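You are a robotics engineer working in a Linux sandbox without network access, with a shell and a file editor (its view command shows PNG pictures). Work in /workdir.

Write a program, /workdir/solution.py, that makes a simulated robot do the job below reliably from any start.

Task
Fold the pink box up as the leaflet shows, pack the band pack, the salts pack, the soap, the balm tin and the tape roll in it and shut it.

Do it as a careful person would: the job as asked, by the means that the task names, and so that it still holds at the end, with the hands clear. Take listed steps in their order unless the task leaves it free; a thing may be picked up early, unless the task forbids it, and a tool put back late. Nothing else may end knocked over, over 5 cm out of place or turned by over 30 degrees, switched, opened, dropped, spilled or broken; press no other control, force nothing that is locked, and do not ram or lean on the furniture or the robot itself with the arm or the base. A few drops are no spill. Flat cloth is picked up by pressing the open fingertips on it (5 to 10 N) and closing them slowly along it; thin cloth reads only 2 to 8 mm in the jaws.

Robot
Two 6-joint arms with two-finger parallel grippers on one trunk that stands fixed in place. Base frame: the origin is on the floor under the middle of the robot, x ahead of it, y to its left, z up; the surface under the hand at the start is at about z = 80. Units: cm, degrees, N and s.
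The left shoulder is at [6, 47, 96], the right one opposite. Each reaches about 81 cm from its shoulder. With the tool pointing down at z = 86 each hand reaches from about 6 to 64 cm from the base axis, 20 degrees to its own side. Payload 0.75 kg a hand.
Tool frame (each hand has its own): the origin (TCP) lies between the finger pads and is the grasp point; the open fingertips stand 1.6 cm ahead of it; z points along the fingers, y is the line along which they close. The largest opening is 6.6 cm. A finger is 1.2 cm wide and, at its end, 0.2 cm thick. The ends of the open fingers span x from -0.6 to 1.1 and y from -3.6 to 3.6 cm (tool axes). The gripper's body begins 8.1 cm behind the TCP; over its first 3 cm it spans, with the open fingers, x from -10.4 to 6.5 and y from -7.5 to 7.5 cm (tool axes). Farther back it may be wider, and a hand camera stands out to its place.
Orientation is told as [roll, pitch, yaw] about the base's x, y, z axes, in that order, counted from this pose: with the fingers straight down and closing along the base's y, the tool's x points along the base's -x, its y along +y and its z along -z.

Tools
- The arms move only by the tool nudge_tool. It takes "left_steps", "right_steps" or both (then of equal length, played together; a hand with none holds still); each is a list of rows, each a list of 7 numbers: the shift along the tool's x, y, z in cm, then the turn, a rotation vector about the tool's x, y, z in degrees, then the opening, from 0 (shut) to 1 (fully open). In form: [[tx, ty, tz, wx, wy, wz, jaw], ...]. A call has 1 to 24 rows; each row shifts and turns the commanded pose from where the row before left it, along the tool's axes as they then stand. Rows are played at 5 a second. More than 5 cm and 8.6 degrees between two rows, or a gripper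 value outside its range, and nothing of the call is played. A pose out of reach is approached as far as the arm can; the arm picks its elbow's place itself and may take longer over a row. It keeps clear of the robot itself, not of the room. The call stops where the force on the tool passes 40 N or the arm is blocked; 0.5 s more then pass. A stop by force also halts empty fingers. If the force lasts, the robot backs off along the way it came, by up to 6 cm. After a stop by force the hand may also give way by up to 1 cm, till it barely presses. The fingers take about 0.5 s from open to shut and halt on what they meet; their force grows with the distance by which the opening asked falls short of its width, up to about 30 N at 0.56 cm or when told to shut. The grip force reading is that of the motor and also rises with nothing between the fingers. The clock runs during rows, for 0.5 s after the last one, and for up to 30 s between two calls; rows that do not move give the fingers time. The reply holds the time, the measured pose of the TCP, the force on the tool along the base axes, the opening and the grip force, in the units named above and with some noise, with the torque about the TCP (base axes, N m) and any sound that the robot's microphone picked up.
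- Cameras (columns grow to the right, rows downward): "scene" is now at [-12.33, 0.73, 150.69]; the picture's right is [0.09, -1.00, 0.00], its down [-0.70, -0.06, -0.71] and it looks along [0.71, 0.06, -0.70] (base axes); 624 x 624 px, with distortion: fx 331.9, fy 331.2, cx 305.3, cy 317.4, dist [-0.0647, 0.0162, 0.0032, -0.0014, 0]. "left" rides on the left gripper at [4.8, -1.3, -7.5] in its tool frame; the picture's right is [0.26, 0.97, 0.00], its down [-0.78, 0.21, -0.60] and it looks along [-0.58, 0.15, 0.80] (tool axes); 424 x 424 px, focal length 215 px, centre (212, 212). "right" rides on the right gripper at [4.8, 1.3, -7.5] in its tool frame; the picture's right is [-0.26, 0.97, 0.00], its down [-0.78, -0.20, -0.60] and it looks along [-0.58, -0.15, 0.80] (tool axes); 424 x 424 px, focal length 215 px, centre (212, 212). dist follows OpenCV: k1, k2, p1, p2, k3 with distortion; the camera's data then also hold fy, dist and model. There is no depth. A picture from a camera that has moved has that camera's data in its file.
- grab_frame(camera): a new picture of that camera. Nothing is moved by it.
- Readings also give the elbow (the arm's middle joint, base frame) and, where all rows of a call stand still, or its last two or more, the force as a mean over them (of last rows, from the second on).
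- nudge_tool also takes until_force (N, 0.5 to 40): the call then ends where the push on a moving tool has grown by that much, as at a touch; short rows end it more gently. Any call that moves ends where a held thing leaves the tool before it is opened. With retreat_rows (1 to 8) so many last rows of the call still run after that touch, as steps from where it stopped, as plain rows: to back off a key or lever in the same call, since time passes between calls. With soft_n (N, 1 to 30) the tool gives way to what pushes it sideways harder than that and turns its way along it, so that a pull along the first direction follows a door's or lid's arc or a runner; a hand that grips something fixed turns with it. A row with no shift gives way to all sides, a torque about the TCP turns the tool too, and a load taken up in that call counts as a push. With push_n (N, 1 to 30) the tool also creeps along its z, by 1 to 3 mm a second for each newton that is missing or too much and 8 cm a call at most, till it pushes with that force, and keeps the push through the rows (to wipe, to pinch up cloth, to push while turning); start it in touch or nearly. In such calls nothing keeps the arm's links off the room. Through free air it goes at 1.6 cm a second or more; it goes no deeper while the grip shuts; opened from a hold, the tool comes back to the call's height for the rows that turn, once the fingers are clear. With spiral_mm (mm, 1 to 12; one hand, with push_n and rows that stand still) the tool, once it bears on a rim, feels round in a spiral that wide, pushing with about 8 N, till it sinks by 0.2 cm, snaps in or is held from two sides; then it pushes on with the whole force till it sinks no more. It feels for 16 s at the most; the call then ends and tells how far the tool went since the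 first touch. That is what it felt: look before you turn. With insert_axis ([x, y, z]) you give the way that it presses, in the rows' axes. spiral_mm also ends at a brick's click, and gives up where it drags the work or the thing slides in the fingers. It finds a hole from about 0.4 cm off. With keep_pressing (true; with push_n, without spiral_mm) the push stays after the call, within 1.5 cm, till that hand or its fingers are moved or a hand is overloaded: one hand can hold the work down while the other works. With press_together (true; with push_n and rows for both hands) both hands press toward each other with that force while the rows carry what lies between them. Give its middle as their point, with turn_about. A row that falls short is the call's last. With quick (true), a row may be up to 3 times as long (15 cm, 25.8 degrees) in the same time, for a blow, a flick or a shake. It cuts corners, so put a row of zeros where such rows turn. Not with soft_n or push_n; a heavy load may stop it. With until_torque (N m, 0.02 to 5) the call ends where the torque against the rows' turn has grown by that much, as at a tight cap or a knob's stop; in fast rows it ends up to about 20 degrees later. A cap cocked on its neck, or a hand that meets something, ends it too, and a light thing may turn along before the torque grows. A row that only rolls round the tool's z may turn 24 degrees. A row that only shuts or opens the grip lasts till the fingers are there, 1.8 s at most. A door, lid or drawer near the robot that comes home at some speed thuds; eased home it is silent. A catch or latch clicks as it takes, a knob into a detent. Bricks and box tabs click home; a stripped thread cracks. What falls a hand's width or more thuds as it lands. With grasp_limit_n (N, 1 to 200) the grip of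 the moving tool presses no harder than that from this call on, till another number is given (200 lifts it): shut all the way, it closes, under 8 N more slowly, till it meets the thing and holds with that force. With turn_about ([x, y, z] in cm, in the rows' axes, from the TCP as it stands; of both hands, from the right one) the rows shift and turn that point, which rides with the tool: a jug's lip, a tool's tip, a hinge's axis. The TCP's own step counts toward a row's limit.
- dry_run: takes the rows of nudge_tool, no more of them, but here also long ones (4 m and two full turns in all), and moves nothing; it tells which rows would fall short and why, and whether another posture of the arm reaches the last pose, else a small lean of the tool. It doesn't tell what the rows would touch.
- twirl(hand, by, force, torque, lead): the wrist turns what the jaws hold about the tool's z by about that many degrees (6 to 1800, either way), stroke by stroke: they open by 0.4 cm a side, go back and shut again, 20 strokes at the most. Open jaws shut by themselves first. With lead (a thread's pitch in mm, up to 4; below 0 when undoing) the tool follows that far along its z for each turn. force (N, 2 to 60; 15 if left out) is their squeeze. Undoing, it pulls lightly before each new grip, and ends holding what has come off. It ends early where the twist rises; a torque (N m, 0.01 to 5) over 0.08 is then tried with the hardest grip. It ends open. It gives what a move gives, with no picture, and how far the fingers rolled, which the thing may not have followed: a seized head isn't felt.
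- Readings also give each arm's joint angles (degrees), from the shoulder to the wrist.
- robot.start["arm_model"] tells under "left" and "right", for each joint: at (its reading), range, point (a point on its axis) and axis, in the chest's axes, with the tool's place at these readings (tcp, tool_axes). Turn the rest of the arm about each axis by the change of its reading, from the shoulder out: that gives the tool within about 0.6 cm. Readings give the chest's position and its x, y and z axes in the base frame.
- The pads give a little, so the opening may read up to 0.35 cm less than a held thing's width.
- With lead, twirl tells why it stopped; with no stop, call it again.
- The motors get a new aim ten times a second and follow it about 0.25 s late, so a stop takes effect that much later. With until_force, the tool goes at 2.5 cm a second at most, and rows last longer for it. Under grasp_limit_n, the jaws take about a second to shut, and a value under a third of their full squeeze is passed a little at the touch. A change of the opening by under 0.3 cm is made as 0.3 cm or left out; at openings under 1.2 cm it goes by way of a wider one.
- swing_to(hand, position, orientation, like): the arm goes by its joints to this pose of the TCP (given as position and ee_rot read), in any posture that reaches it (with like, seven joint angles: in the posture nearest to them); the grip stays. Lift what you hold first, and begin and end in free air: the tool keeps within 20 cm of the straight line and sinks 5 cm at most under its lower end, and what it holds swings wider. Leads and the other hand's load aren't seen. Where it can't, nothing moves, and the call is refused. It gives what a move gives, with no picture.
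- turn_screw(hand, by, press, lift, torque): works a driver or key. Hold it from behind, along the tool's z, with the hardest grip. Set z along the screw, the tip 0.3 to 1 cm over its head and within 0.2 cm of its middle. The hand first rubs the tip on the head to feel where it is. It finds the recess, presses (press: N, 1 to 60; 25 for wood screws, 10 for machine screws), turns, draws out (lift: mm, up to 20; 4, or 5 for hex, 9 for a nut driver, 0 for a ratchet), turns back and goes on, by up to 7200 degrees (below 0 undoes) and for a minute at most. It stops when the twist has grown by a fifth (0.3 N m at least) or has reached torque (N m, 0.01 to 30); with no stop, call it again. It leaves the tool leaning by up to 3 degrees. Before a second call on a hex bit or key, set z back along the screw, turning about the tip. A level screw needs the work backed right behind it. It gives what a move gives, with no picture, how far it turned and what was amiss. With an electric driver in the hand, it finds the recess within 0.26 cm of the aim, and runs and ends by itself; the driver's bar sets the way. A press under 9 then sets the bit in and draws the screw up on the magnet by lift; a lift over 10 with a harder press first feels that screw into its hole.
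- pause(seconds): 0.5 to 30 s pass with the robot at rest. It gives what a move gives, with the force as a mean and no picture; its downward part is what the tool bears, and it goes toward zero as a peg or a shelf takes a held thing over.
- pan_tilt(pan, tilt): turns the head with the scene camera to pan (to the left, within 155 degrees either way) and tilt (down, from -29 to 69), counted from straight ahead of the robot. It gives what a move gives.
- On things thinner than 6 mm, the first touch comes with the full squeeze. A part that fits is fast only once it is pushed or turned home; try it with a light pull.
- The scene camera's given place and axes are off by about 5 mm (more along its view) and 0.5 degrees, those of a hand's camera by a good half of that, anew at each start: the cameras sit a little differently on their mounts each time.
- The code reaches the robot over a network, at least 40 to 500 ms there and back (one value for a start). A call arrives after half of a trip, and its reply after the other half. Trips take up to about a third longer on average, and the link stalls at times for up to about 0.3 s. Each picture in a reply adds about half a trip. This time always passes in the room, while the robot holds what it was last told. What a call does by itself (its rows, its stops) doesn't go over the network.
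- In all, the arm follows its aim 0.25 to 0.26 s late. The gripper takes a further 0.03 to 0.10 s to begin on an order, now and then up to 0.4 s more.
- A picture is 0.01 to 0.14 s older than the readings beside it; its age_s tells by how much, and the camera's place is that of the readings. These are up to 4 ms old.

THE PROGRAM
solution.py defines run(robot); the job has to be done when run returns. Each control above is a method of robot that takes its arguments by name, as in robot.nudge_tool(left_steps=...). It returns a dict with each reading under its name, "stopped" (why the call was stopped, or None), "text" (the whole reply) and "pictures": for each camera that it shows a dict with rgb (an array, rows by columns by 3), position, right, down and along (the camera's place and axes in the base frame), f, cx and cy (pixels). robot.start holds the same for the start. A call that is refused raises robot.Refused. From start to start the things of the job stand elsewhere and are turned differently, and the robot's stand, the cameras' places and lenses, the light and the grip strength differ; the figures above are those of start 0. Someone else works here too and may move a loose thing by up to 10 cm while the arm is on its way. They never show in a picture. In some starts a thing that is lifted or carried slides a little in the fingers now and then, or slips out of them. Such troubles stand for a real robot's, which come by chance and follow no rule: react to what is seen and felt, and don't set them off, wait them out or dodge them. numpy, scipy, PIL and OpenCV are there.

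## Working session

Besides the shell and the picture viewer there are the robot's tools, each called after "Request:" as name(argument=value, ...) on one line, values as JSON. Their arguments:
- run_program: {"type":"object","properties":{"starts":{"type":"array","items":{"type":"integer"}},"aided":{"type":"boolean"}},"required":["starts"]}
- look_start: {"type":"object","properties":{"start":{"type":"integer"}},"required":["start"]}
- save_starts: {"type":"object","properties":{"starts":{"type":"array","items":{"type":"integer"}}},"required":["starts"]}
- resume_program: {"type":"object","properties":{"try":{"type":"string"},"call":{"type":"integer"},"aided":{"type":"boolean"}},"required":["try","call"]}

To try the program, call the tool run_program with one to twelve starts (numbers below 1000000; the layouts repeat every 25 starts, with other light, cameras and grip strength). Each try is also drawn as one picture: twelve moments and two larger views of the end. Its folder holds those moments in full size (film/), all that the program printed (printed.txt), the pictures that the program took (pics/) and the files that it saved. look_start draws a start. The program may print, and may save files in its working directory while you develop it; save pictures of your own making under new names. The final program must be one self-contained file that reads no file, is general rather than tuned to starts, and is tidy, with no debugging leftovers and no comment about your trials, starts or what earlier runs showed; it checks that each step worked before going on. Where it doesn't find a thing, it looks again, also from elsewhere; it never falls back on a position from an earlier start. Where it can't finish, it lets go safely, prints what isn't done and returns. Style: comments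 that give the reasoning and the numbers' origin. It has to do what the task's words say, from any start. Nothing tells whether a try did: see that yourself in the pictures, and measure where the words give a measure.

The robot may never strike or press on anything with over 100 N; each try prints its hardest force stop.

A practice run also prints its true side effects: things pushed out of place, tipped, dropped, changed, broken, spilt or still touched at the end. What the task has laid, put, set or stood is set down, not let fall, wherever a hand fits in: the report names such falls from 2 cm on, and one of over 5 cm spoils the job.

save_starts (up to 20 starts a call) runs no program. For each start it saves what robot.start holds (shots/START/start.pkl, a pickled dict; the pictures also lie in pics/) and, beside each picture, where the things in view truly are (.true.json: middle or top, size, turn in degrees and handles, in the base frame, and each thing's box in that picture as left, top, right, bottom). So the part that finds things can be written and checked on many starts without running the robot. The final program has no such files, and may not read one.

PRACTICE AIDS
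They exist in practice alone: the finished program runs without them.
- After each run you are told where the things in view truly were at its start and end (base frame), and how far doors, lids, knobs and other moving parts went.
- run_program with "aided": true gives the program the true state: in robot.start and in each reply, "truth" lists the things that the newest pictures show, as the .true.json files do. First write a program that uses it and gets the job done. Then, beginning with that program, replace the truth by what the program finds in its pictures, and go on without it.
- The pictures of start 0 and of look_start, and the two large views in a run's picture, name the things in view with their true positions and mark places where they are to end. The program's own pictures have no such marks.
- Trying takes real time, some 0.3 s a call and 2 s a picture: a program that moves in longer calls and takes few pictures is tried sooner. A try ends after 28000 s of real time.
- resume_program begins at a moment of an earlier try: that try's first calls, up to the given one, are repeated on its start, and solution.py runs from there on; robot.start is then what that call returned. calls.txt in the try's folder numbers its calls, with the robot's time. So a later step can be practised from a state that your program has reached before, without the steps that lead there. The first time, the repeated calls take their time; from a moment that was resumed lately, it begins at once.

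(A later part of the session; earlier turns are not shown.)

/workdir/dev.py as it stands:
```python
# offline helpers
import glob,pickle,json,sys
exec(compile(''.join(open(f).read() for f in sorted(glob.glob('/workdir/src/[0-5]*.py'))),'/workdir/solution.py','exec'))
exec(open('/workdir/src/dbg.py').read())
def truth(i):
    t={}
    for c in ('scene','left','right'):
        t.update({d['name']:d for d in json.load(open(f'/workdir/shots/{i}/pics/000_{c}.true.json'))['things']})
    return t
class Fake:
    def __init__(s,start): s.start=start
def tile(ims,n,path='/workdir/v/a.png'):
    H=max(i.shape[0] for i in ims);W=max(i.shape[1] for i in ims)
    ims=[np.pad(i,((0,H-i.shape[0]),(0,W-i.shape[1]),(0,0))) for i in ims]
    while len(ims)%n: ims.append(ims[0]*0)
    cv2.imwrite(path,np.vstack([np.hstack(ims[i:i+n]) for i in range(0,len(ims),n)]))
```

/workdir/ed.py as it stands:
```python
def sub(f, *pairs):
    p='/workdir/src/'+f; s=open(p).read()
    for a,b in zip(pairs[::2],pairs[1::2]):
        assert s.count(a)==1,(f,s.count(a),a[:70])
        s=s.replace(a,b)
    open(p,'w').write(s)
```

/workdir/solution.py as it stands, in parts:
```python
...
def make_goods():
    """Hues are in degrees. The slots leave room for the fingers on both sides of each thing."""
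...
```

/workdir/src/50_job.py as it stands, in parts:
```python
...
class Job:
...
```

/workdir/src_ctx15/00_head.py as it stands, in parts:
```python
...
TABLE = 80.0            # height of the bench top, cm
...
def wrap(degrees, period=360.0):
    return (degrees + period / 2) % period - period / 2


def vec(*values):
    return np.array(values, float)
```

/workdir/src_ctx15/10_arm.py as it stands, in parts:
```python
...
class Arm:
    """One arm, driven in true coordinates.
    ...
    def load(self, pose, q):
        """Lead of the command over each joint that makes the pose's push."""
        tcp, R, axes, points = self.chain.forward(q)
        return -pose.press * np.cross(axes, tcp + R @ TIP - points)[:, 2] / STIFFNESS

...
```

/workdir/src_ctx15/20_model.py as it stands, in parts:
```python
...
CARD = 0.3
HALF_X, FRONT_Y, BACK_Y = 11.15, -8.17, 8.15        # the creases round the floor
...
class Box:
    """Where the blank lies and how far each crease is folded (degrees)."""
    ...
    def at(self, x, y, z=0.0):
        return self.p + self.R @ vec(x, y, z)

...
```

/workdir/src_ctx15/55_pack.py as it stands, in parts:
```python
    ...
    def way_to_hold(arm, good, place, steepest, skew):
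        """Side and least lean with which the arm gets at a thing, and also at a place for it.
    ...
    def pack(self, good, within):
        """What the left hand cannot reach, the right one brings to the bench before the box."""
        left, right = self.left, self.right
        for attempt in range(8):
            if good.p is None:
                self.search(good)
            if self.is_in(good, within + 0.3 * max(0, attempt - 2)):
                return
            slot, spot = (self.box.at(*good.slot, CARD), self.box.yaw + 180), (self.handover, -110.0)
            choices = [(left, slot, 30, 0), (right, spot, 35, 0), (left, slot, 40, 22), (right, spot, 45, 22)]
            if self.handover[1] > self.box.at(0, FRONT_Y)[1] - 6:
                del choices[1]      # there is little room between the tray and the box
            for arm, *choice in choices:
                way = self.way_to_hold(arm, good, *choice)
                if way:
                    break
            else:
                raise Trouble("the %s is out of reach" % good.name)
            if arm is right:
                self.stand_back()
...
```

```bash
cd /workdir && cat > t_reach2.py <<'E'
exec(open('dev.py').read())
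from multiprocessing import Pool
def f(i):
    st=pickle.load(open(f'shots/{i}/start.pkl','rb')); T=truth(i); F=Fake(st); L,R=Arm(F,'left'),Arm(F,'right')
    b=T['pink box']['centre']; box=Box(40,max(22,b[1]-9.5),0); out=[]; G=[]
    for g in make_goods():
        t=T.get(g.name)
        if t: g.p=vec(*t['centre'][:2],80.4); g.yaw=t['yaw']; G.append(g)
    x,y,_=np.array([g.p for g in G]).T
    h=vec(max(36, x.min() + 2), min(max(2, y.max() + 11), box.at(0, FRONT_Y)[1] - 5), TABLE)
    for g in G:
        slot,spot=(box.at(*g.slot,CARD),180),(h,-110.)
        ch=[(L, slot, 30, 0), (R, spot, 20, 0), (R, spot, 25, 14), (L, slot, 40, 22), (R, spot, 45, 22)]
        if h[1]>box.at(0,FRONT_Y)[1]-6: del ch[1:3]
        for arm,*c in ch:
            w=Job.way_to_hold(arm,g,*c)
            if w: break
        if not w or w[1]>=20: out.append('%s(%.0f,%.0f)%s%s/sk%d/s%.0f'%(g.name[:4],*g.p[:2],arm.name[0],w and w[1],c[2],wrap(w[0])))
    return '%d %s'%(i,' '.join(out))
print('\n'.join(Pool(4).map(f,range(25))))
E
python3 t_reach2.py
```

```text
0 tape(31,-14)l25/sk0/s112
1 balm(40,-9)l20/sk0/s121
2 band(54,-4)r20/sk14/s-101 salt(46,-4)l25/sk0/s86 balm(50,-14)r20/sk0/s-143 tape(42,-14)r20/sk0/s-137
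3 balm(45,-4)l20/sk0/s127
4 band(53,1)l30/sk0/s93 balm(49,-9)l35/sk22/s128 tape(41,-9)l20/sk0/s122
5 band(44,-4)l20/sk0/s93 tape(32,-14)l25/sk0/s113
6 
7 band(54,6)l20/sk0/s93 balm(50,-4)l25/sk0/s131
8 balm(30,-15)l25/sk0/s111
9 soap(29,-13)l25/sk22/s159 tape(39,-10)l25/sk0/s120
10 soap(32,-16)l30/sk0/s92
11 band(44,-9)l30/sk0/s93 salt(36,-9)l20/sk0/s86
12 soap(29,-15)l25/sk0/s91
13 band(48,1)l20/sk0/s93 balm(45,-9)l30/sk0/s125
14 band(52,-6)r20/sk0/s-87 salt(45,-6)l25/sk0/s86
15 balm(49,-4)l25/sk0/s130
16 band(48,-4)l30/sk0/s93 tape(36,-14)l30/sk0/s116
17 salt(41,-9)l25/sk0/s84
18 
19 band(44,-4)l20/sk0/s93 tape(32,-14)l25/sk0/s113
20 balm(49,-4)l25/sk0/s130
21 band(54,-4)r20/sk14/s-101 salt(46,-4)l25/sk0/s86 balm(50,-14)r20/sk0/s-143 tape(42,-14)r20/sk0/s-137
22 band(43,-4)l20/sk0/s91 balm(39,-14)l30/sk0/s119 tape(31,-14)l20/sk0/s112
23 tape(29,-16)l25/sk0/s110
24 salt(41,-9)l30/sk0/s86
```

```bash
cd /workdir && python3 - <<'E'
from ed import sub
sub('55_pack.py','''            choices = [(left, slot, 30, 0), (right, spot, 35, 0), (left, slot, 40, 22), (right, spot, 45, 22)]
''','''            # From a lean of 30 degrees on, the right gripper would brush the timer behind the tray.
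            choices = [(left, slot, 30, 0), (right, spot, 20, 0), (right, spot, 25, 14),
                       (left, slot, 40, 22), (right, spot, 45, 22)]
''','del choices[1]      #','del choices[1:3]    #')
E
sh mk.sh x20
```

```text
(no output)
```

Request:
run_program(starts=[111,207,214,221,203,204,205,206,208,209,213,218], aided=true)

```text
start 111: the program ran to its end; ended at 1548 s after 797 calls; force stops 1, the hardest at 42 N; side effects: none; picture: runs/092_start111/film.png
truly, at the start (base frame, cm): pink box middle [42.4, 19.7, 80.1], turned 20.0 degrees; band pack middle [43.5, -9.4, 81.5], turned -87.0 degrees; pink box inside top [42.3, 19.8, 80.3], turned 20.0 degrees; salts pack middle [36.1, -9.2, 81.6], turned -94.0 degrees; soap middle [28.8, -9.3, 81.3], turned -88.0 degrees; balm tin middle [40.0, -19.2, 81.3], turned -90.0 degrees; tape roll middle [31.5, -19.2, 81.6], turned -90.0 degrees; pink box left side middle [29.5, 15.1, 80.1], turned to 0.0 degrees (shut 90.0, open 0.0); pink box left front ear middle [33.2, 5.0, 80.1], turned to -0.0 degrees (shut 90.0, open 0.0); pink box front wall middle [45.9, 9.7, 80.1], turned to -0.0 degrees (shut 90.0, open 0.0); pink box wall top middle [46.9, 7.0, 80.1], turned to -0.0 degrees (shut 90.0, open 0.0); start key middle [53.1, -19.5, 85.9], slid to -0.0 (shut 0.0, open 0.2); pink box left back ear middle [26.0, 25.1, 80.1], turned to 0.0 degrees (shut 90.0, open 0.0); clear key middle [53.1, -23.5, 85.9], slid to -0.0 (shut 0.0, open 0.2); dark goods tray middle [36.0, -14.0, 80.5], turned -90.0 degrees; pink box inner wall middle [47.8, 4.5, 80.1], turned to -0.0 degrees (shut 90.0, open 0.0)
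truly, at the end (base frame, cm): pink box inside top [40.6, 22.7, 80.3], turned 1.0 degrees; pink box back wall middle [40.5, 30.8, 82.6], turned to 87.6 degrees (shut 90.0, open 0.0); pink box lid middle [40.6, 23.2, 84.7], turned to 94.8 degrees (shut 90.0, open 0.0); pink box left side middle [29.5, 22.3, 82.6], turned to 90.4 degrees (shut 90.0, open 0.0); pink box wall top middle [40.8, 14.7, 85.0], turned to 94.9 degrees (shut 90.0, open 0.0); pink box right side middle [51.8, 22.7, 82.6], turned to 89.8 degrees (shut 90.0, open 0.0); pink box lid flap middle [40.7, 15.5, 82.4], turned to 84.8 degrees (shut 90.0, open 0.0); pink box inner wall middle [40.7, 15.1, 82.6], turned to 84.3 degrees (shut 90.0, open 0.0); pink box front wall middle [40.8, 14.4, 82.6], turned to 89.5 degrees (shut 90.0, open 0.0); clear key middle [53.1, -23.5, 85.9], slid to -0.0 (shut 0.0, open 0.2); strap ring middle [49.7, -29.5, 80.2], turned 0.0 degrees; dark goods tray middle [36.1, -14.3, 80.5], turned -91.0 degrees; start key middle [53.1, -19.5, 85.9], slid to -0.0 (shut 0.0, open 0.2); middle bench drawer middle [45.0, 20.0, 66.8], slid to 0.0 (shut 0.0, open 36.0); hold timer middle [52.5, -19.5, 82.9], turned -90.0 degrees; add key middle [53.1, -15.5, 85.9], slid to -0.0 (shut 0.0, open 0.2)
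truly, parts that move: pink box left side turns from 90 (shut) to 0 (open) degrees: 0 at the start, 0 to 149.4 on the way, 90.4 at the end; pink box left front ear turns from 90 (shut) to 0 (open) degrees: -0 at the start, -39.6 to 143.6 on the way, 87.8 at the end; pink box front wall turns from 90 (shut) to 0 (open) degrees: -0 at the start, -0.1 to 90.6 on the way, 89.5 at the end; pink box wall top turns from 90 (shut) to 0 (open) degrees: -0 at the start, -0.1 to 149.1 on the way, 94.9 at the end; start key slides from 0 (shut) to 2 (open) mm: -0 at the start, -0 to -0 on the way, -0 at the end; pink box left back ear turns from 90 (shut) to 0 (open) degrees: 0 at the start, -39.6 to 166.7 on the way, 89.5 at the end; clear key slides from 0 (shut) to 2 (open) mm: -0 at the start, -0 to -0 on the way, -0 at the end; pink box inner wall turns from 90 (shut) to 0 (open) degrees: -0 at the start, -1.2 to 101.9 on the way, 84.3 at the end

start 207: the program ran to its end; ended at 1845 s after 1002 calls; force stops 0; side effects: none; picture: runs/092_start207/film.png
truly, at the start (base frame, cm): pink box middle [56.6, 33.2, 80.1], turned 8.0 degrees; band pack middle [53.5, 5.6, 81.5], turned -87.0 degrees; pink box inside top [56.5, 33.3, 80.3], turned 8.0 degrees; salts pack middle [46.1, 5.8, 81.6], turned -94.0 degrees; soap middle [38.8, 5.7, 81.3], turned -88.0 degrees; balm tin middle [50.0, -4.2, 81.3], turned -90.0 degrees; tape roll middle [41.5, -4.2, 81.6], turned -90.0 degrees; dark goods tray middle [46.0, 1.0, 80.5], turned -90.0 degrees; pink box left front ear middle [44.7, 20.5, 80.1], turned to -0.0 degrees (shut 90.0, open 0.0); pink box left side middle [43.1, 31.2, 80.1], turned to 0.0 degrees (shut 90.0, open 0.0); start key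 middle [63.1, -4.5, 85.9], slid to -0.0 (shut 0.0, open 0.2); clear key middle [63.1, -8.5, 85.9], slid to -0.0 (shut 0.0, open 0.2); add key middle [63.1, -0.5, 85.9], slid to -0.0 (shut 0.0, open 0.2); hold timer middle [62.5, -4.5, 82.9], turned -90.0 degrees; strap ring middle [59.7, -14.5, 80.2], turned 0.0 degrees; pink box left back ear middle [41.6, 41.6, 80.1], turned to 0.0 degrees (shut 90.0, open 0.0)
truly, at the end (base frame, cm): pink box middle [39.7, 20.8, 80.2], turned 0.0 degrees; band pack middle [53.5, 5.5, 81.5], turned -87.0 degrees; pink box inside top [39.7, 20.9, 80.3], turned 0.0 degrees; salts pack middle [46.2, 4.7, 81.6], turned -93.0 degrees; soap middle [38.8, 5.3, 81.3], turned -89.0 degrees; balm tin middle [50.0, -4.3, 81.3], turned -90.0 degrees; tape roll middle [41.5, -4.3, 81.6], turned -90.0 degrees; pink box inner wall middle [39.7, 6.8, 85.2], turned to 24.7 degrees (shut 90.0, open 0.0); pink box wall top middle [39.7, 8.1, 82.8], turned to 9.5 degrees (shut 90.0, open 0.0); pink box front wall middle [39.7, 10.5, 81.4], turned to 30.0 degrees (shut 90.0, open 0.0); pink box right front ear middle [48.1, 12.7, 82.8], turned to 85.7 degrees (shut 90.0, open 0.0); pink box left front ear middle [31.5, 12.8, 82.6], turned to 86.1 degrees (shut 90.0, open 0.0); pink box left side middle [28.6, 20.8, 82.6], turned to 90.5 degrees (shut 90.0, open 0.0); pink box right side middle [51.0, 20.8, 82.6], turned to 86.2 degrees (shut 90.0, open 0.0); dark goods tray middle [46.0, 0.8, 80.5], turned -90.0 degrees; pink box right back ear middle [48.4, 29.4, 82.8], turned to 72.6 degrees (shut 90.0, open 0.0)
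truly, parts that move: pink box left front ear turns from 90 (shut) to 0 (open) degrees: -0 at the start, -48.8 to 148.4 on the way, 86.1 at the end; pink box left side turns from 90 (shut) to 0 (open) degrees: 0 at the start, 0 to 151.8 on the way, 90.5 at the end; start key slides from 0 (shut) to 2 (open) mm: -0 at the start, -0 to -0 on the way, -0 at the end; clear key slides from 0 (shut) to 2 (open) mm: -0 at the start, -0 to -0 on the way, -0 at the end; add key slides from 0 (shut) to 2 (open) mm: -0 at the start, -0 to -0 on the way, -0 at the end; pink box left back ear turns from 90 (shut) to 0 (open) degrees: 0 at the start, -48.8 to 137.5 on the way, 73 at the end; pink box front wall turns from 90 (shut) to 0 (open) degrees: -0 at the start, -0.2 to 102.4 on the way, 30 at the end; pink box wall top turns from 90 (shut) to 0 (open) degrees: -0 at the start, -2 to 35.8 on the way, 9.5 at the end

start 214: the program ran to its end; ended at 1654 s after 765 calls; force stops 0; side effects: none; picture: runs/092_start214/film.png
truly, at the start (base frame, cm): pink box middle [48.3, 23.1, 80.1], turned -30.0 degrees; band pack middle [52.2, -5.7, 81.5], turned -87.0 degrees; pink box inside top [48.3, 23.2, 80.3], turned -30.0 degrees; salts pack middle [44.8, -5.5, 81.6], turned -94.0 degrees; soap middle [37.5, -5.5, 81.3], turned -88.0 degrees; balm tin middle [48.7, -15.5, 81.3], turned -90.0 degrees; tape roll middle [40.2, -15.4, 81.6], turned -90.0 degrees; pink box left front ear middle [31.1, 20.6, 80.1], turned to -0.0 degrees (shut 90.0, open 0.0); pink box inner wall middle [40.2, 9.1, 80.1], turned to -0.0 degrees (shut 90.0, open 0.0); pink box wall top middle [41.5, 11.5, 80.1], turned to -0.0 degrees (shut 90.0, open 0.0); pink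 box front wall middle [42.9, 13.9, 80.1], turned to -0.0 degrees (shut 90.0, open 0.0); dark goods tray middle [44.7, -10.3, 80.5], turned -90.0 degrees; pink box left side middle [36.5, 29.9, 80.1], turned to 0.0 degrees (shut 90.0, open 0.0); pink box right front ear middle [54.7, 7.0, 80.1], turned to -0.0 degrees (shut 90.0, open 0.0); start key middle [63.1, -14.5, 85.9], slid to -0.0 (shut 0.0, open 0.2); add key middle [63.1, -10.5, 85.9], slid to -0.0 (shut 0.0, open 0.2)
truly, at the end (base frame, cm): pink box inside top [39.5, 21.0, 80.3], turned 2.0 degrees; pink box back wall middle [39.2, 29.0, 82.6], turned to 87.6 degrees (shut 90.0, open 0.0); pink box lid middle [39.5, 21.5, 84.7], turned to 94.8 degrees (shut 90.0, open 0.0); pink box left side middle [28.4, 20.3, 82.6], turned to 91.4 degrees (shut 90.0, open 0.0); pink box wall top middle [39.8, 12.9, 85.0], turned to 92.6 degrees (shut 90.0, open 0.0); pink box right side middle [50.6, 21.2, 82.6], turned to 89.7 degrees (shut 90.0, open 0.0); pink box lid flap middle [39.8, 13.8, 82.4], turned to 84.9 degrees (shut 90.0, open 0.0); pink box inner wall middle [39.8, 13.3, 82.6], turned to 86.6 degrees (shut 90.0, open 0.0); pink box front wall middle [39.8, 12.6, 82.6], turned to 89.4 degrees (shut 90.0, open 0.0); middle bench drawer middle [55.0, 25.0, 66.8], slid to 0.0 (shut 0.0, open 36.0); dark goods tray middle [44.7, -10.3, 80.5], turned -90.0 degrees; strap ring middle [59.7, -24.5, 80.2], turned 0.0 degrees; clear key middle [63.1, -18.5, 85.9], slid to -0.0 (shut 0.0, open 0.2); start key middle [63.1, -14.5, 85.9], slid to -0.0 (shut 0.0, open 0.2)
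truly, parts that move: pink box left front ear turns from 90 (shut) to 0 (open) degrees: -0 at the start, -30.5 to 150.3 on the way, 89.6 at the end; pink box inner wall turns from 90 (shut) to 0 (open) degrees: -0 at the start, -1.3 to 101.4 on the way, 86.6 at the end; pink box wall top turns from 90 (shut) to 0 (open) degrees: -0 at the start, -0.1 to 144.3 on the way, 92.6 at the end; pink box front wall turns from 90 (shut) to 0 (open) degrees: -0 at the start, -0.1 to 90.6 on the way, 89.4 at the end; pink box left side turns from 90 (shut) to 0 (open) degrees: 0 at the start, 0 to 147.3 on the way, 91.4 at the end; pink box right front ear turns from 90 (shut) to 0 (open) degrees: -0 at the start, -45.9 to 145.7 on the way, 89.6 at the end; start key slides from 0 (shut) to 2 (open) mm: -0 at the start, -0 to -0 on the way, -0 at the end; add key slides from 0 (shut) to 2 (open) mm: -0 at the start, -0 to -0 on the way, -0 at the end

start 221: the program ran to its end; ended at 1282 s after 713 calls; force stops 0; side effects: none; picture: runs/092_start221/film.png
truly, at the start (base frame, cm): pink box middle [49.8, 25.8, 80.1], turned 36.0 degrees; band pack middle [53.5, -4.4, 81.5], turned -87.0 degrees; pink box inside top [49.7, 26.0, 80.3], turned 36.0 degrees; salts pack middle [46.1, -4.2, 81.6], turned -94.0 degrees; soap middle [38.8, -4.3, 81.3], turned -88.0 degrees; balm tin middle [50.0, -14.2, 81.3], turned -90.0 degrees; tape roll middle [41.5, -14.2, 81.6], turned -90.0 degrees; pink box left side middle [38.8, 17.8, 80.1], turned to 0.0 degrees (shut 90.0, open 0.0); pink box left back ear middle [32.6, 26.4, 80.1], turned to 0.0 degrees (shut 90.0, open 0.0); dark goods tray middle [46.0, -9.0, 80.5], turned -90.0 degrees; pink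 box left front ear middle [45.1, 9.1, 80.1], turned to -0.0 degrees (shut 90.0, open 0.0); pink box left lid wing middle [27.2, 35.4, 80.1], turned to 0.0 degrees (shut 90.0, open 0.0); pink box back wall middle [43.5, 34.4, 80.1], turned to -0.0 degrees (shut 90.0, open 0.0); pink box front wall middle [56.0, 17.2, 80.1], turned to -0.0 degrees (shut 90.0, open 0.0); pink box wall top middle [57.7, 15.0, 80.1], turned to -0.0 degrees (shut 90.0, open 0.0); start key middle [63.1, -14.5, 85.9], slid to -0.0 (shut 0.0, open 0.2)
truly, at the end (base frame, cm): pink box inside top [40.4, 20.8, 80.3], turned 2.0 degrees; pink box back wall middle [40.1, 28.8, 82.6], turned to 87.7 degrees (shut 90.0, open 0.0); pink box lid middle [40.4, 21.3, 84.7], turned to 94.8 degrees (shut 90.0, open 0.0); pink box left side middle [29.3, 20.1, 82.6], turned to 91.5 degrees (shut 90.0, open 0.0); pink box wall top middle [40.8, 12.8, 85.0], turned to 92.3 degrees (shut 90.0, open 0.0); pink box right side middle [51.6, 21.1, 82.6], turned to 89.6 degrees (shut 90.0, open 0.0); pink box lid flap middle [40.7, 13.6, 82.4], turned to 84.9 degrees (shut 90.0, open 0.0); pink box inner wall middle [40.7, 13.1, 82.6], turned to 86.9 degrees (shut 90.0, open 0.0); pink box front wall middle [40.8, 12.4, 82.6], turned to 89.4 degrees (shut 90.0, open 0.0); middle bench drawer middle [55.0, 25.0, 66.8], slid to 0.0 (shut 0.0, open 36.0); dark goods tray middle [46.0, -9.0, 80.5], turned -90.0 degrees; strap ring middle [59.7, -24.5, 80.2], turned 0.0 degrees; clear key middle [63.1, -18.5, 85.9], slid to -0.0 (shut 0.0, open 0.2); start key middle [63.1, -14.5, 85.9], slid to -0.0 (shut 0.0, open 0.2); hold timer middle [62.5, -14.5, 82.9], turned -90.0 degrees
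truly, parts that move: pink box left side turns from 90 (shut) to 0 (open) degrees: 0 at the start, 0 to 148.7 on the way, 91.5 at the end; pink box left back ear turns from 90 (shut) to 0 (open) degrees: 0 at the start, -36.9 to 171.7 on the way, 89.5 at the end; pink box left front ear turns from 90 (shut) to 0 (open) degrees: -0 at the start, -36.9 to 151.8 on the way, 89.6 at the end; pink box left lid wing turns from 90 (shut) to 0 (open) degrees: 0 at the start, 0 to 168.7 on the way, 100.6 at the end; pink box back wall turns from 90 (shut) to 0 (open) degrees: -0 at the start, -1.1 to 90.8 on the way, 87.7 at the end; pink box front wall turns from 90 (shut) to 0 (open) degrees: -0 at the start, -0.1 to 90.6 on the way, 89.4 at the end; pink box wall top turns from 90 (shut) to 0 (open) degrees: -0 at the start, -0 to 146.1 on the way, 92.3 at the end; start key slides from 0 (shut) to 2 (open) mm: -0 at the start, -0 to -0 on the way, -0 at the end

start 203: the program ran to its end; ended at 1461 s after 772 calls; force stops 2, the hardest at 50 N; side effects: none; picture: runs/092_start203/film.png
truly, at the start (base frame, cm): pink box middle [44.5, 36.3, 80.1], turned -7.0 degrees; band pack middle [48.5, 5.6, 81.5], turned -87.0 degrees; pink box inside top [44.6, 36.5, 80.3], turned -7.0 degrees; salts pack middle [41.1, 5.8, 81.6], turned -94.0 degrees; soap middle [33.8, 5.7, 81.3], turned -88.0 degrees; balm tin middle [45.0, -4.2, 81.3], turned -90.0 degrees; tape roll middle [36.5, -4.2, 81.6], turned -90.0 degrees; dark goods tray middle [41.0, 1.0, 80.5], turned -90.0 degrees; start key middle [58.1, -4.5, 85.9], slid to -0.0 (shut 0.0, open 0.2); add key middle [58.1, -0.5, 85.9], slid to -0.0 (shut 0.0, open 0.2); clear key middle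 [58.1, -8.5, 85.9], slid to -0.0 (shut 0.0, open 0.2); hold timer middle [57.5, -4.5, 82.9], turned -90.0 degrees; strap ring middle [54.7, -14.5, 80.2], turned 0.0 degrees; pink box left front ear middle [29.7, 27.4, 80.1], turned to -0.0 degrees (shut 90.0, open 0.0); pink box inner wall middle [42.4, 20.3, 80.1], turned to -0.0 degrees (shut 90.0, open 0.0); pink box wall top middle [42.8, 23.0, 80.1], turned to -0.0 degrees (shut 90.0, open 0.0)
truly, at the end (base frame, cm): pink box inside top [40.2, 25.6, 80.3], turned 2.0 degrees; pink box back wall middle [39.9, 33.7, 82.6], turned to 87.6 degrees (shut 90.0, open 0.0); pink box lid middle [40.2, 26.1, 84.7], turned to 94.8 degrees (shut 90.0, open 0.0); pink box left side middle [29.1, 25.0, 82.6], turned to 90.8 degrees (shut 90.0, open 0.0); pink box wall top middle [40.5, 17.5, 85.0], turned to 91.8 degrees (shut 90.0, open 0.0); pink box right side middle [51.3, 25.8, 82.6], turned to 89.7 degrees (shut 90.0, open 0.0); pink box lid flap middle [40.4, 18.4, 82.4], turned to 84.9 degrees (shut 90.0, open 0.0); pink box inner wall middle [40.4, 17.9, 82.6], turned to 87.4 degrees (shut 90.0, open 0.0); pink box front wall middle [40.5, 17.2, 82.6], turned to 89.4 degrees (shut 90.0, open 0.0); middle bench drawer middle [50.0, 35.0, 66.8], slid to 0.0 (shut 0.0, open 36.0); dark goods tray middle [41.0, 1.0, 80.5], turned -90.0 degrees; strap ring middle [54.7, -14.5, 80.2], turned 0.0 degrees; clear key middle [58.1, -8.5, 85.9], slid to -0.0 (shut 0.0, open 0.2); add key middle [58.1, -0.5, 85.9], slid to -0.0 (shut 0.0, open 0.2)
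truly, parts that move: start key slides from 0 (shut) to 2 (open) mm: -0 at the start, -0 to -0 on the way, -0 at the end; add key slides from 0 (shut) to 2 (open) mm: -0 at the start, -0 to -0 on the way, -0 at the end; clear key slides from 0 (shut) to 2 (open) mm: -0 at the start, -0 to -0 on the way, -0 at the end; pink box left front ear turns from 90 (shut) to 0 (open) degrees: -0 at the start, -34 to 144 on the way, 89.6 at the end; pink box inner wall turns from 90 (shut) to 0 (open) degrees: -0 at the start, -1.3 to 103.7 on the way, 87.4 at the end; pink box wall top turns from 90 (shut) to 0 (open) degrees: -0 at the start, -0 to 138.4 on the way, 91.8 at the end; pink box front wall turns from 90 (shut) to 0 (open) degrees: -0 at the start, -0.3 to 90.6 on the way, 89.4 at the end; pink box left side turns from 90 (shut) to 0 (open) degrees: 0 at the start, 0 to 148.1 on the way, 90.8 at the end

start 204: the program ran to its end; ended at 1448 s after 731 calls; force stops 1, the hardest at 40 N; side effects: none; picture: runs/092_start204/film.png
truly, at the start (base frame, cm): pink box middle [51.1, 28.3, 80.1], turned -13.0 degrees; band pack middle [52.9, 1.3, 81.5], turned -87.0 degrees; pink box inside top [51.1, 28.5, 80.3], turned -13.0 degrees; salts pack middle [45.5, 1.4, 81.6], turned -94.0 degrees; soap middle [38.2, 1.3, 81.3], turned -88.0 degrees; balm tin middle [49.4, -8.6, 81.3], turned -90.0 degrees; tape roll middle [40.9, -8.6, 81.6], turned -90.0 degrees; dark goods tray middle [45.4, -3.4, 80.5], turned -90.0 degrees; pink box left front ear middle [35.4, 20.9, 80.1], turned to -0.0 degrees (shut 90.0, open 0.0); start key middle [63.1, -9.5, 85.9], slid to -0.0 (shut 0.0, open 0.2); clear key middle [63.1, -13.5, 85.9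], slid to -0.0 (shut 0.0, open 0.2); pink box left side middle [37.8, 31.3, 80.1], turned to 0.0 degrees (shut 90.0, open 0.0); add key middle [63.1, -5.5, 85.9], slid to -0.0 (shut 0.0, open 0.2); pink box inner wall middle [47.5, 12.6, 80.1], turned to -0.0 degrees (shut 90.0, open 0.0); hold timer middle [62.5, -9.5, 82.9], turned -90.0 degrees; pink box wall top middle [48.1, 15.2, 80.1], turned to -0.0 degrees (shut 90.0, open 0.0)
truly, at the end (base frame, cm): pink box inside top [42.3, 20.1, 80.3], turned 0.0 degrees; pink box back wall middle [42.3, 28.2, 82.6], turned to 87.6 degrees (shut 90.0, open 0.0); pink box lid middle [42.3, 20.6, 84.7], turned to 94.8 degrees (shut 90.0, open 0.0); pink box left side middle [31.2, 19.9, 82.6], turned to 91.5 degrees (shut 90.0, open 0.0); pink box wall top middle [42.3, 12.1, 85.0], turned to 94.9 degrees (shut 90.0, open 0.0); pink box right side middle [53.5, 19.9, 82.6], turned to 89.8 degrees (shut 90.0, open 0.0); pink box lid flap middle [42.3, 12.9, 82.4], turned to 84.9 degrees (shut 90.0, open 0.0); pink box inner wall middle [42.3, 12.4, 82.6], turned to 84.3 degrees (shut 90.0, open 0.0); pink box front wall middle [42.3, 11.7, 82.6], turned to 89.4 degrees (shut 90.0, open 0.0); middle bench drawer middle [55.0, 30.0, 66.8], slid to 0.0 (shut 0.0, open 36.0); dark goods tray middle [45.4, -3.4, 80.5], turned -90.0 degrees; strap ring middle [59.7, -19.5, 80.2], turned 0.0 degrees; clear key middle [63.1, -13.5, 85.9], slid to -0.0 (shut 0.0, open 0.2)
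truly, parts that move: pink box left front ear turns from 90 (shut) to 0 (open) degrees: -0 at the start, -46.5 to 146.6 on the way, 89.6 at the end; start key slides from 0 (shut) to 2 (open) mm: -0 at the start, -0 to -0 on the way, -0 at the end; clear key slides from 0 (shut) to 2 (open) mm: -0 at the start, -0 to -0 on the way, -0 at the end; pink box left side turns from 90 (shut) to 0 (open) degrees: 0 at the start, 0 to 151.1 on the way, 91.5 at the end; add key slides from 0 (shut) to 2 (open) mm: -0 at the start, -0 to -0 on the way, -0 at the end; pink box inner wall turns from 90 (shut) to 0 (open) degrees: -0 at the start, -0.7 to 108.1 on the way, 84.3 at the end; pink box wall top turns from 90 (shut) to 0 (open) degrees: -0 at the start, -0.2 to 145.7 on the way, 94.9 at the end; pink box front wall turns from 90 (shut) to 0 (open) degrees: -0 at the start, -0.4 to 90.5 on the way, 89.4 at the end

start 205: the program ran to its end; ended at 1319 s after 756 calls; force stops 0; side effects: none; picture: runs/092_start205/film.png
truly, at the start (base frame, cm): pink box middle [41.3, 26.7, 80.1], turned 3.0 degrees; band pack middle [43.5, -4.4, 81.5], turned -87.0 degrees; pink box inside top [41.3, 26.9, 80.3], turned 3.0 degrees; salts pack middle [36.1, -4.2, 81.6], turned -94.0 degrees; soap middle [28.8, -4.3, 81.3], turned -88.0 degrees; balm tin middle [40.0, -14.2, 81.3], turned -90.0 degrees; tape roll middle [31.5, -14.2, 81.6], turned -90.0 degrees; dark goods tray middle [36.0, -9.0, 80.5], turned -90.0 degrees; add key middle [53.1, -10.5, 85.9], slid to -0.0 (shut 0.0, open 0.2); start key middle [53.1, -14.5, 85.9], slid to -0.0 (shut 0.0, open 0.2); clear key middle [53.1, -18.5, 85.9], slid to -0.0 (shut 0.0, open 0.2); hold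 timer middle [52.5, -14.5, 82.9], turned -90.0 degrees; pink box left front ear middle [28.3, 15.2, 80.1], turned to -0.0 degrees (shut 90.0, open 0.0); pink box inner wall middle [42.2, 10.6, 80.1], turned to -0.0 degrees (shut 90.0, open 0.0); pink box left side middle [27.7, 25.9, 80.1], turned to 0.0 degrees (shut 90.0, open 0.0); pink box front wall middle [41.9, 16.1, 80.1], turned to -0.0 degrees (shut 90.0, open 0.0)
truly, at the end (base frame, cm): pink box inside top [41.2, 22.0, 80.3], turned -2.0 degrees; pink box back wall middle [41.4, 30.0, 82.6], turned to 87.6 degrees (shut 90.0, open 0.0); pink box lid middle [41.2, 22.5, 84.8], turned to 94.1 degrees (shut 90.0, open 0.0); pink box left side middle [30.1, 22.1, 82.6], turned to 90.8 degrees (shut 90.0, open 0.0); pink box wall top middle [40.9, 13.9, 85.0], turned to 92.6 degrees (shut 90.0, open 0.0); pink box right side middle [52.3, 21.5, 82.6], turned to 89.5 degrees (shut 90.0, open 0.0); pink box lid flap middle [41.0, 14.8, 82.6], turned to 85.7 degrees (shut 90.0, open 0.0); pink box inner wall middle [41.0, 14.3, 82.6], turned to 86.5 degrees (shut 90.0, open 0.0); pink box front wall middle [40.9, 13.6, 82.6], turned to 89.4 degrees (shut 90.0, open 0.0); middle bench drawer middle [45.0, 25.0, 66.8], slid to 0.0 (shut 0.0, open 36.0); strap ring middle [49.7, -24.5, 80.2], turned 0.0 degrees; clear key middle [53.1, -18.5, 85.9], slid to -0.0 (shut 0.0, open 0.2); start key middle [53.1, -14.5, 85.9], slid to -0.0 (shut 0.0, open 0.2); dark goods tray middle [36.0, -9.1, 80.5], turned -90.0 degrees; hold timer middle [52.5, -14.5, 82.9], turned -90.0 degrees; add key middle [53.1, -10.5, 85.9], slid to -0.0 (shut 0.0, open 0.2)
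truly, parts that move: add key slides from 0 (shut) to 2 (open) mm: -0 at the start, -0 to -0 on the way, -0 at the end; start key slides from 0 (shut) to 2 (open) mm: -0 at the start, -0 to -0 on the way, -0 at the end; clear key slides from 0 (shut) to 2 (open) mm: -0 at the start, -0 to -0 on the way, -0 at the end; pink box left front ear turns from 90 (shut) to 0 (open) degrees: -0 at the start, -50.1 to 148.7 on the way, 89.6 at the end; pink box inner wall turns from 90 (shut) to 0 (open) degrees: -0 at the start, -1.5 to 105.2 on the way, 86.5 at the end; pink box left side turns from 90 (shut) to 0 (open) degrees: 0 at the start, 0 to 152.1 on the way, 90.8 at the end; pink box front wall turns from 90 (shut) to 0 (open) degrees: -0 at the start, -0.1 to 90.6 on the way, 89.4 at the end; pink box wall top turns from 90 (shut) to 0 (open) degrees: -0 at the start, -0.1 to 144.9 on the way, 92.6 at the end

start 206: the program ran to its end; ended at 1717 s after 766 calls; force stops 0; side effects: none; picture: runs/092_start206/film.png
truly, at the start (base frame, cm): pink box middle [40.3, 20.1, 80.1], turned -32.0 degrees; band pack middle [30.2, -11.8, 81.5], turned -6.0 degrees; pink box inside top [40.4, 20.2, 80.3], turned -32.0 degrees; salts pack middle [28.8, -19.1, 81.6], turned -13.0 degrees; soap middle [27.7, -26.3, 81.3], turned -7.0 degrees; balm tin middle [39.3, -16.8, 81.3], turned -9.0 degrees; tape roll middle [37.9, -25.2, 81.6], turned -9.0 degrees; pink box wall top middle [33.1, 8.8, 80.1], turned to -0.0 degrees (shut 90.0, open 0.0); pink box front wall middle [34.6, 11.1, 80.1], turned to -0.0 degrees (shut 90.0, open 0.0); pink box inner wall middle [31.6, 6.5, 80.1], turned to -0.0 degrees (shut 90.0, open 0.0); pink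 box right front ear middle [46.0, 3.7, 80.1], turned to -0.0 degrees (shut 90.0, open 0.0); pink box left front ear middle [23.0, 18.3, 80.1], turned to -0.0 degrees (shut 90.0, open 0.0); pink box right side middle [51.8, 12.8, 80.1], turned to 0.0 degrees (shut 90.0, open 0.0); pink box left side middle [28.8, 27.4, 80.1], turned to 0.0 degrees (shut 90.0, open 0.0); add key middle [53.1, -10.5, 85.9], slid to -0.0 (shut 0.0, open 0.2); pink box back wall middle [46.0, 29.1, 80.1], turned to -0.0 degrees (shut 90.0, open 0.0)
truly, at the end (base frame, cm): pink box inside top [39.4, 20.9, 80.3], turned 2.0 degrees; pink box back wall middle [39.2, 29.0, 82.6], turned to 87.6 degrees (shut 90.0, open 0.0); pink box lid middle [39.4, 21.5, 84.7], turned to 94.8 degrees (shut 90.0, open 0.0); pink box left lid wing middle [29.0, 20.9, 82.8], turned to 99.5 degrees (shut 90.0, open 0.0); pink box left side middle [28.3, 20.4, 82.6], turned to 90.0 degrees (shut 90.0, open 0.0); pink box wall top middle [39.7, 12.9, 85.0], turned to 94.9 degrees (shut 90.0, open 0.0); pink box right side middle [50.6, 21.1, 82.6], turned to 89.8 degrees (shut 90.0, open 0.0); pink box lid flap middle [39.7, 13.8, 82.4], turned to 84.8 degrees (shut 90.0, open 0.0); pink box inner wall middle [39.7, 13.3, 82.6], turned to 84.2 degrees (shut 90.0, open 0.0); pink box front wall middle [39.7, 12.6, 82.6], turned to 89.4 degrees (shut 90.0, open 0.0); dark goods tray middle [33.5, -19.9, 80.5], turned -9.0 degrees; middle bench drawer middle [45.0, 25.0, 66.8], slid to 0.0 (shut 0.0, open 36.0); strap ring middle [49.7, -24.5, 80.2], turned 0.0 degrees; clear key middle [53.1, -18.5, 85.9], slid to -0.0 (shut 0.0, open 0.2); start key middle [53.1, -14.5, 85.9], slid to -0.0 (shut 0.0, open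 0.2); hold timer middle [52.5, -14.5, 82.9], turned -90.0 degrees
truly, parts that move: pink box wall top turns from 90 (shut) to 0 (open) degrees: -0 at the start, -0.1 to 150.8 on the way, 94.9 at the end; pink box front wall turns from 90 (shut) to 0 (open) degrees: -0 at the start, -0.1 to 90.6 on the way, 89.4 at the end; pink box inner wall turns from 90 (shut) to 0 (open) degrees: -0 at the start, -1.3 to 102.9 on the way, 84.2 at the end; pink box right front ear turns from 90 (shut) to 0 (open) degrees: -0 at the start, -15.7 to 137.9 on the way, 89.6 at the end; pink box left front ear turns from 90 (shut) to 0 (open) degrees: -0 at the start, -41.4 to 151.5 on the way, 89.6 at the end; pink box right side turns from 90 (shut) to 0 (open) degrees: 0 at the start, 0 to 143.2 on the way, 89.8 at the end; pink box left side turns from 90 (shut) to 0 (open) degrees: 0 at the start, 0 to 149.8 on the way, 90 at the end; add key slides from 0 (shut) to 2 (open) mm: -0 at the start, -0 to -0 on the way, -0 at the end

start 208: the program ran to its end; ended at 1429 s after 848 calls; force stops 0; side effects: kit balm was dropped, not set down; balm tin was let fall 7 cm into its place; picture: runs/092_start208/film.png
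truly, at the start (base frame, cm): pink box middle [45.3, 22.3, 80.1], turned 6.0 degrees; band pack middle [39.4, -18.9, 81.5], turned 179.0 degrees; pink box inside top [45.2, 22.4, 80.3], turned 6.0 degrees; salts pack middle [40.0, -11.5, 81.6], turned 172.0 degrees; soap middle [40.4, -4.2, 81.3], turned 178.0 degrees; balm tin middle [29.8, -14.8, 81.3], turned 176.0 degrees; tape roll middle [30.4, -6.3, 81.6], turned 176.0 degrees; dark goods tray middle [35.3, -11.1, 80.5], turned 176.0 degrees; pink box left side middle [31.7, 20.9, 80.1], turned to 0.0 degrees (shut 90.0, open 0.0); pink box left front ear middle [32.8, 10.2, 80.1], turned to -0.0 degrees (shut 90.0, open 0.0); start key middle [53.1, -14.5, 85.9], slid to -0.0 (shut 0.0, open 0.2); clear key middle [53.1, -18.5, 85.9], slid to -0.0 (shut 0.0, open 0.2); pink box front wall middle [46.4, 11.7, 80.1], turned to -0.0 degrees (shut 90.0, open 0.0); add key middle [53.1, -10.5, 85.9], slid to -0.0 (shut 0.0, open 0.2); pink box left back ear middle [30.7, 31.4, 80.1], turned to 0.0 degrees (shut 90.0, open 0.0); pink box wall top middle [46.6, 8.9, 80.1], turned to -0.0 degrees (shut 90.0, open 0.0)
truly, at the end (base frame, cm): pink box middle [40.4, 21.5, 80.1], turned -1.0 degrees; band pack middle [36.5, 24.4, 81.4], turned -2.0 degrees; pink box inside top [40.4, 21.6, 80.3], turned -1.0 degrees; salts pack middle [34.6, 19.0, 81.5], turned -2.0 degrees; soap middle [44.8, 24.3, 81.2], turned 179.0 degrees; balm tin middle [40.4, 18.7, 81.2], turned 111.0 degrees; tape roll middle [30.4, -6.3, 81.6], turned 176.0 degrees; pink box left back ear middle [32.3, 29.3, 82.5], turned to 94.2 degrees (shut 90.0, open 0.0); pink box right back ear middle [49.1, 28.7, 82.6], turned to 96.5 degrees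 (shut 90.0, open 0.0); pink box back wall middle [40.7, 32.1, 80.1], turned to 0.0 degrees (shut 90.0, open 0.0); pink box left side middle [29.3, 21.7, 82.6], turned to 91.3 degrees (shut 90.0, open 0.0); pink box wall top middle [40.2, 13.6, 85.0], turned to 94.6 degrees (shut 90.0, open 0.0); pink box left lid wing middle [30.6, 42.8, 82.0], turned to 99.2 degrees (shut 90.0, open 0.0); pink box lid middle [41.0, 42.2, 80.1], turned to -0.0 degrees (shut 90.0, open 0.0); pink box right side middle [51.6, 21.2, 82.6], turned to 89.8 degrees (shut 90.0, open 0.0); pink box right lid wing middle [51.5, 42.2, 82.0], turned to 95.2 degrees (shut 90.0, open 0.0)
truly, parts that move: pink box left side turns from 90 (shut) to 0 (open) degrees: 0 at the start, 0 to 150.8 on the way, 91.3 at the end; pink box left front ear turns from 90 (shut) to 0 (open) degrees: -0 at the start, -45.3 to 144.9 on the way, 89.6 at the end; start key slides from 0 (shut) to 2 (open) mm: -0 at the start, -0 to -0 on the way, -0 at the end; clear key slides from 0 (shut) to 2 (open) mm: -0 at the start, -0 to -0 on the way, -0 at the end; pink box front wall turns from 90 (shut) to 0 (open) degrees: -0 at the start, -0.5 to 90.6 on the way, 89.5 at the end; add key slides from 0 (shut) to 2 (open) mm: -0 at the start, -0 to -0 on the way, -0 at the end; pink box left back ear turns from 90 (shut) to 0 (open) degrees: 0 at the start, -45.3 to 164.7 on the way, 94.2 at the end; pink box wall top turns from 90 (shut) to 0 (open) degrees: -0 at the start, -0 to 144.7 on the way, 94.6 at the end

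start 209: the program ran to its end; ended at 1230 s after 702 calls; force stops 1, the hardest at 50 N; side effects: none; picture: runs/092_start209/film.png
truly, at the start (base frame, cm): pink box middle [45.3, 28.3, 80.1], turned 7.0 degrees; band pack middle [29.6, 2.0, 81.5], turned 2.0 degrees; pink box inside top [45.3, 28.5, 80.3], turned 7.0 degrees; salts pack middle [29.3, -5.4, 81.6], turned -5.0 degrees; soap middle [29.3, -12.7, 81.3], turned 1.0 degrees; balm tin middle [39.4, -1.7, 81.3], turned -1.0 degrees; tape roll middle [39.2, -10.2, 81.6], turned -1.0 degrees; dark goods tray middle [34.1, -5.6, 80.5], turned -1.0 degrees; pink box left front ear middle [33.1, 16.0, 80.1], turned to -0.0 degrees (shut 90.0, open 0.0); pink box left side middle [31.8, 26.7, 80.1], turned to 0.0 degrees (shut 90.0, open 0.0); pink box front wall middle [46.6, 17.7, 80.1], turned to -0.0 degrees (shut 90.0, open 0.0); pink box wall top middle [46.9, 15.0, 80.1], turned to -0.0 degrees (shut 90.0, open 0.0); start key middle [53.1, -4.5, 85.9], slid to -0.0 (shut 0.0, open 0.2); clear key middle [53.1, -8.5, 85.9], slid to -0.0 (shut 0.0, open 0.2); add key middle [53.1, -0.5, 85.9], slid to -0.0 (shut 0.0, open 0.2); pink box inner wall middle [47.2, 12.2, 80.1], turned to -0.0 degrees (shut 90.0, open 0.0)
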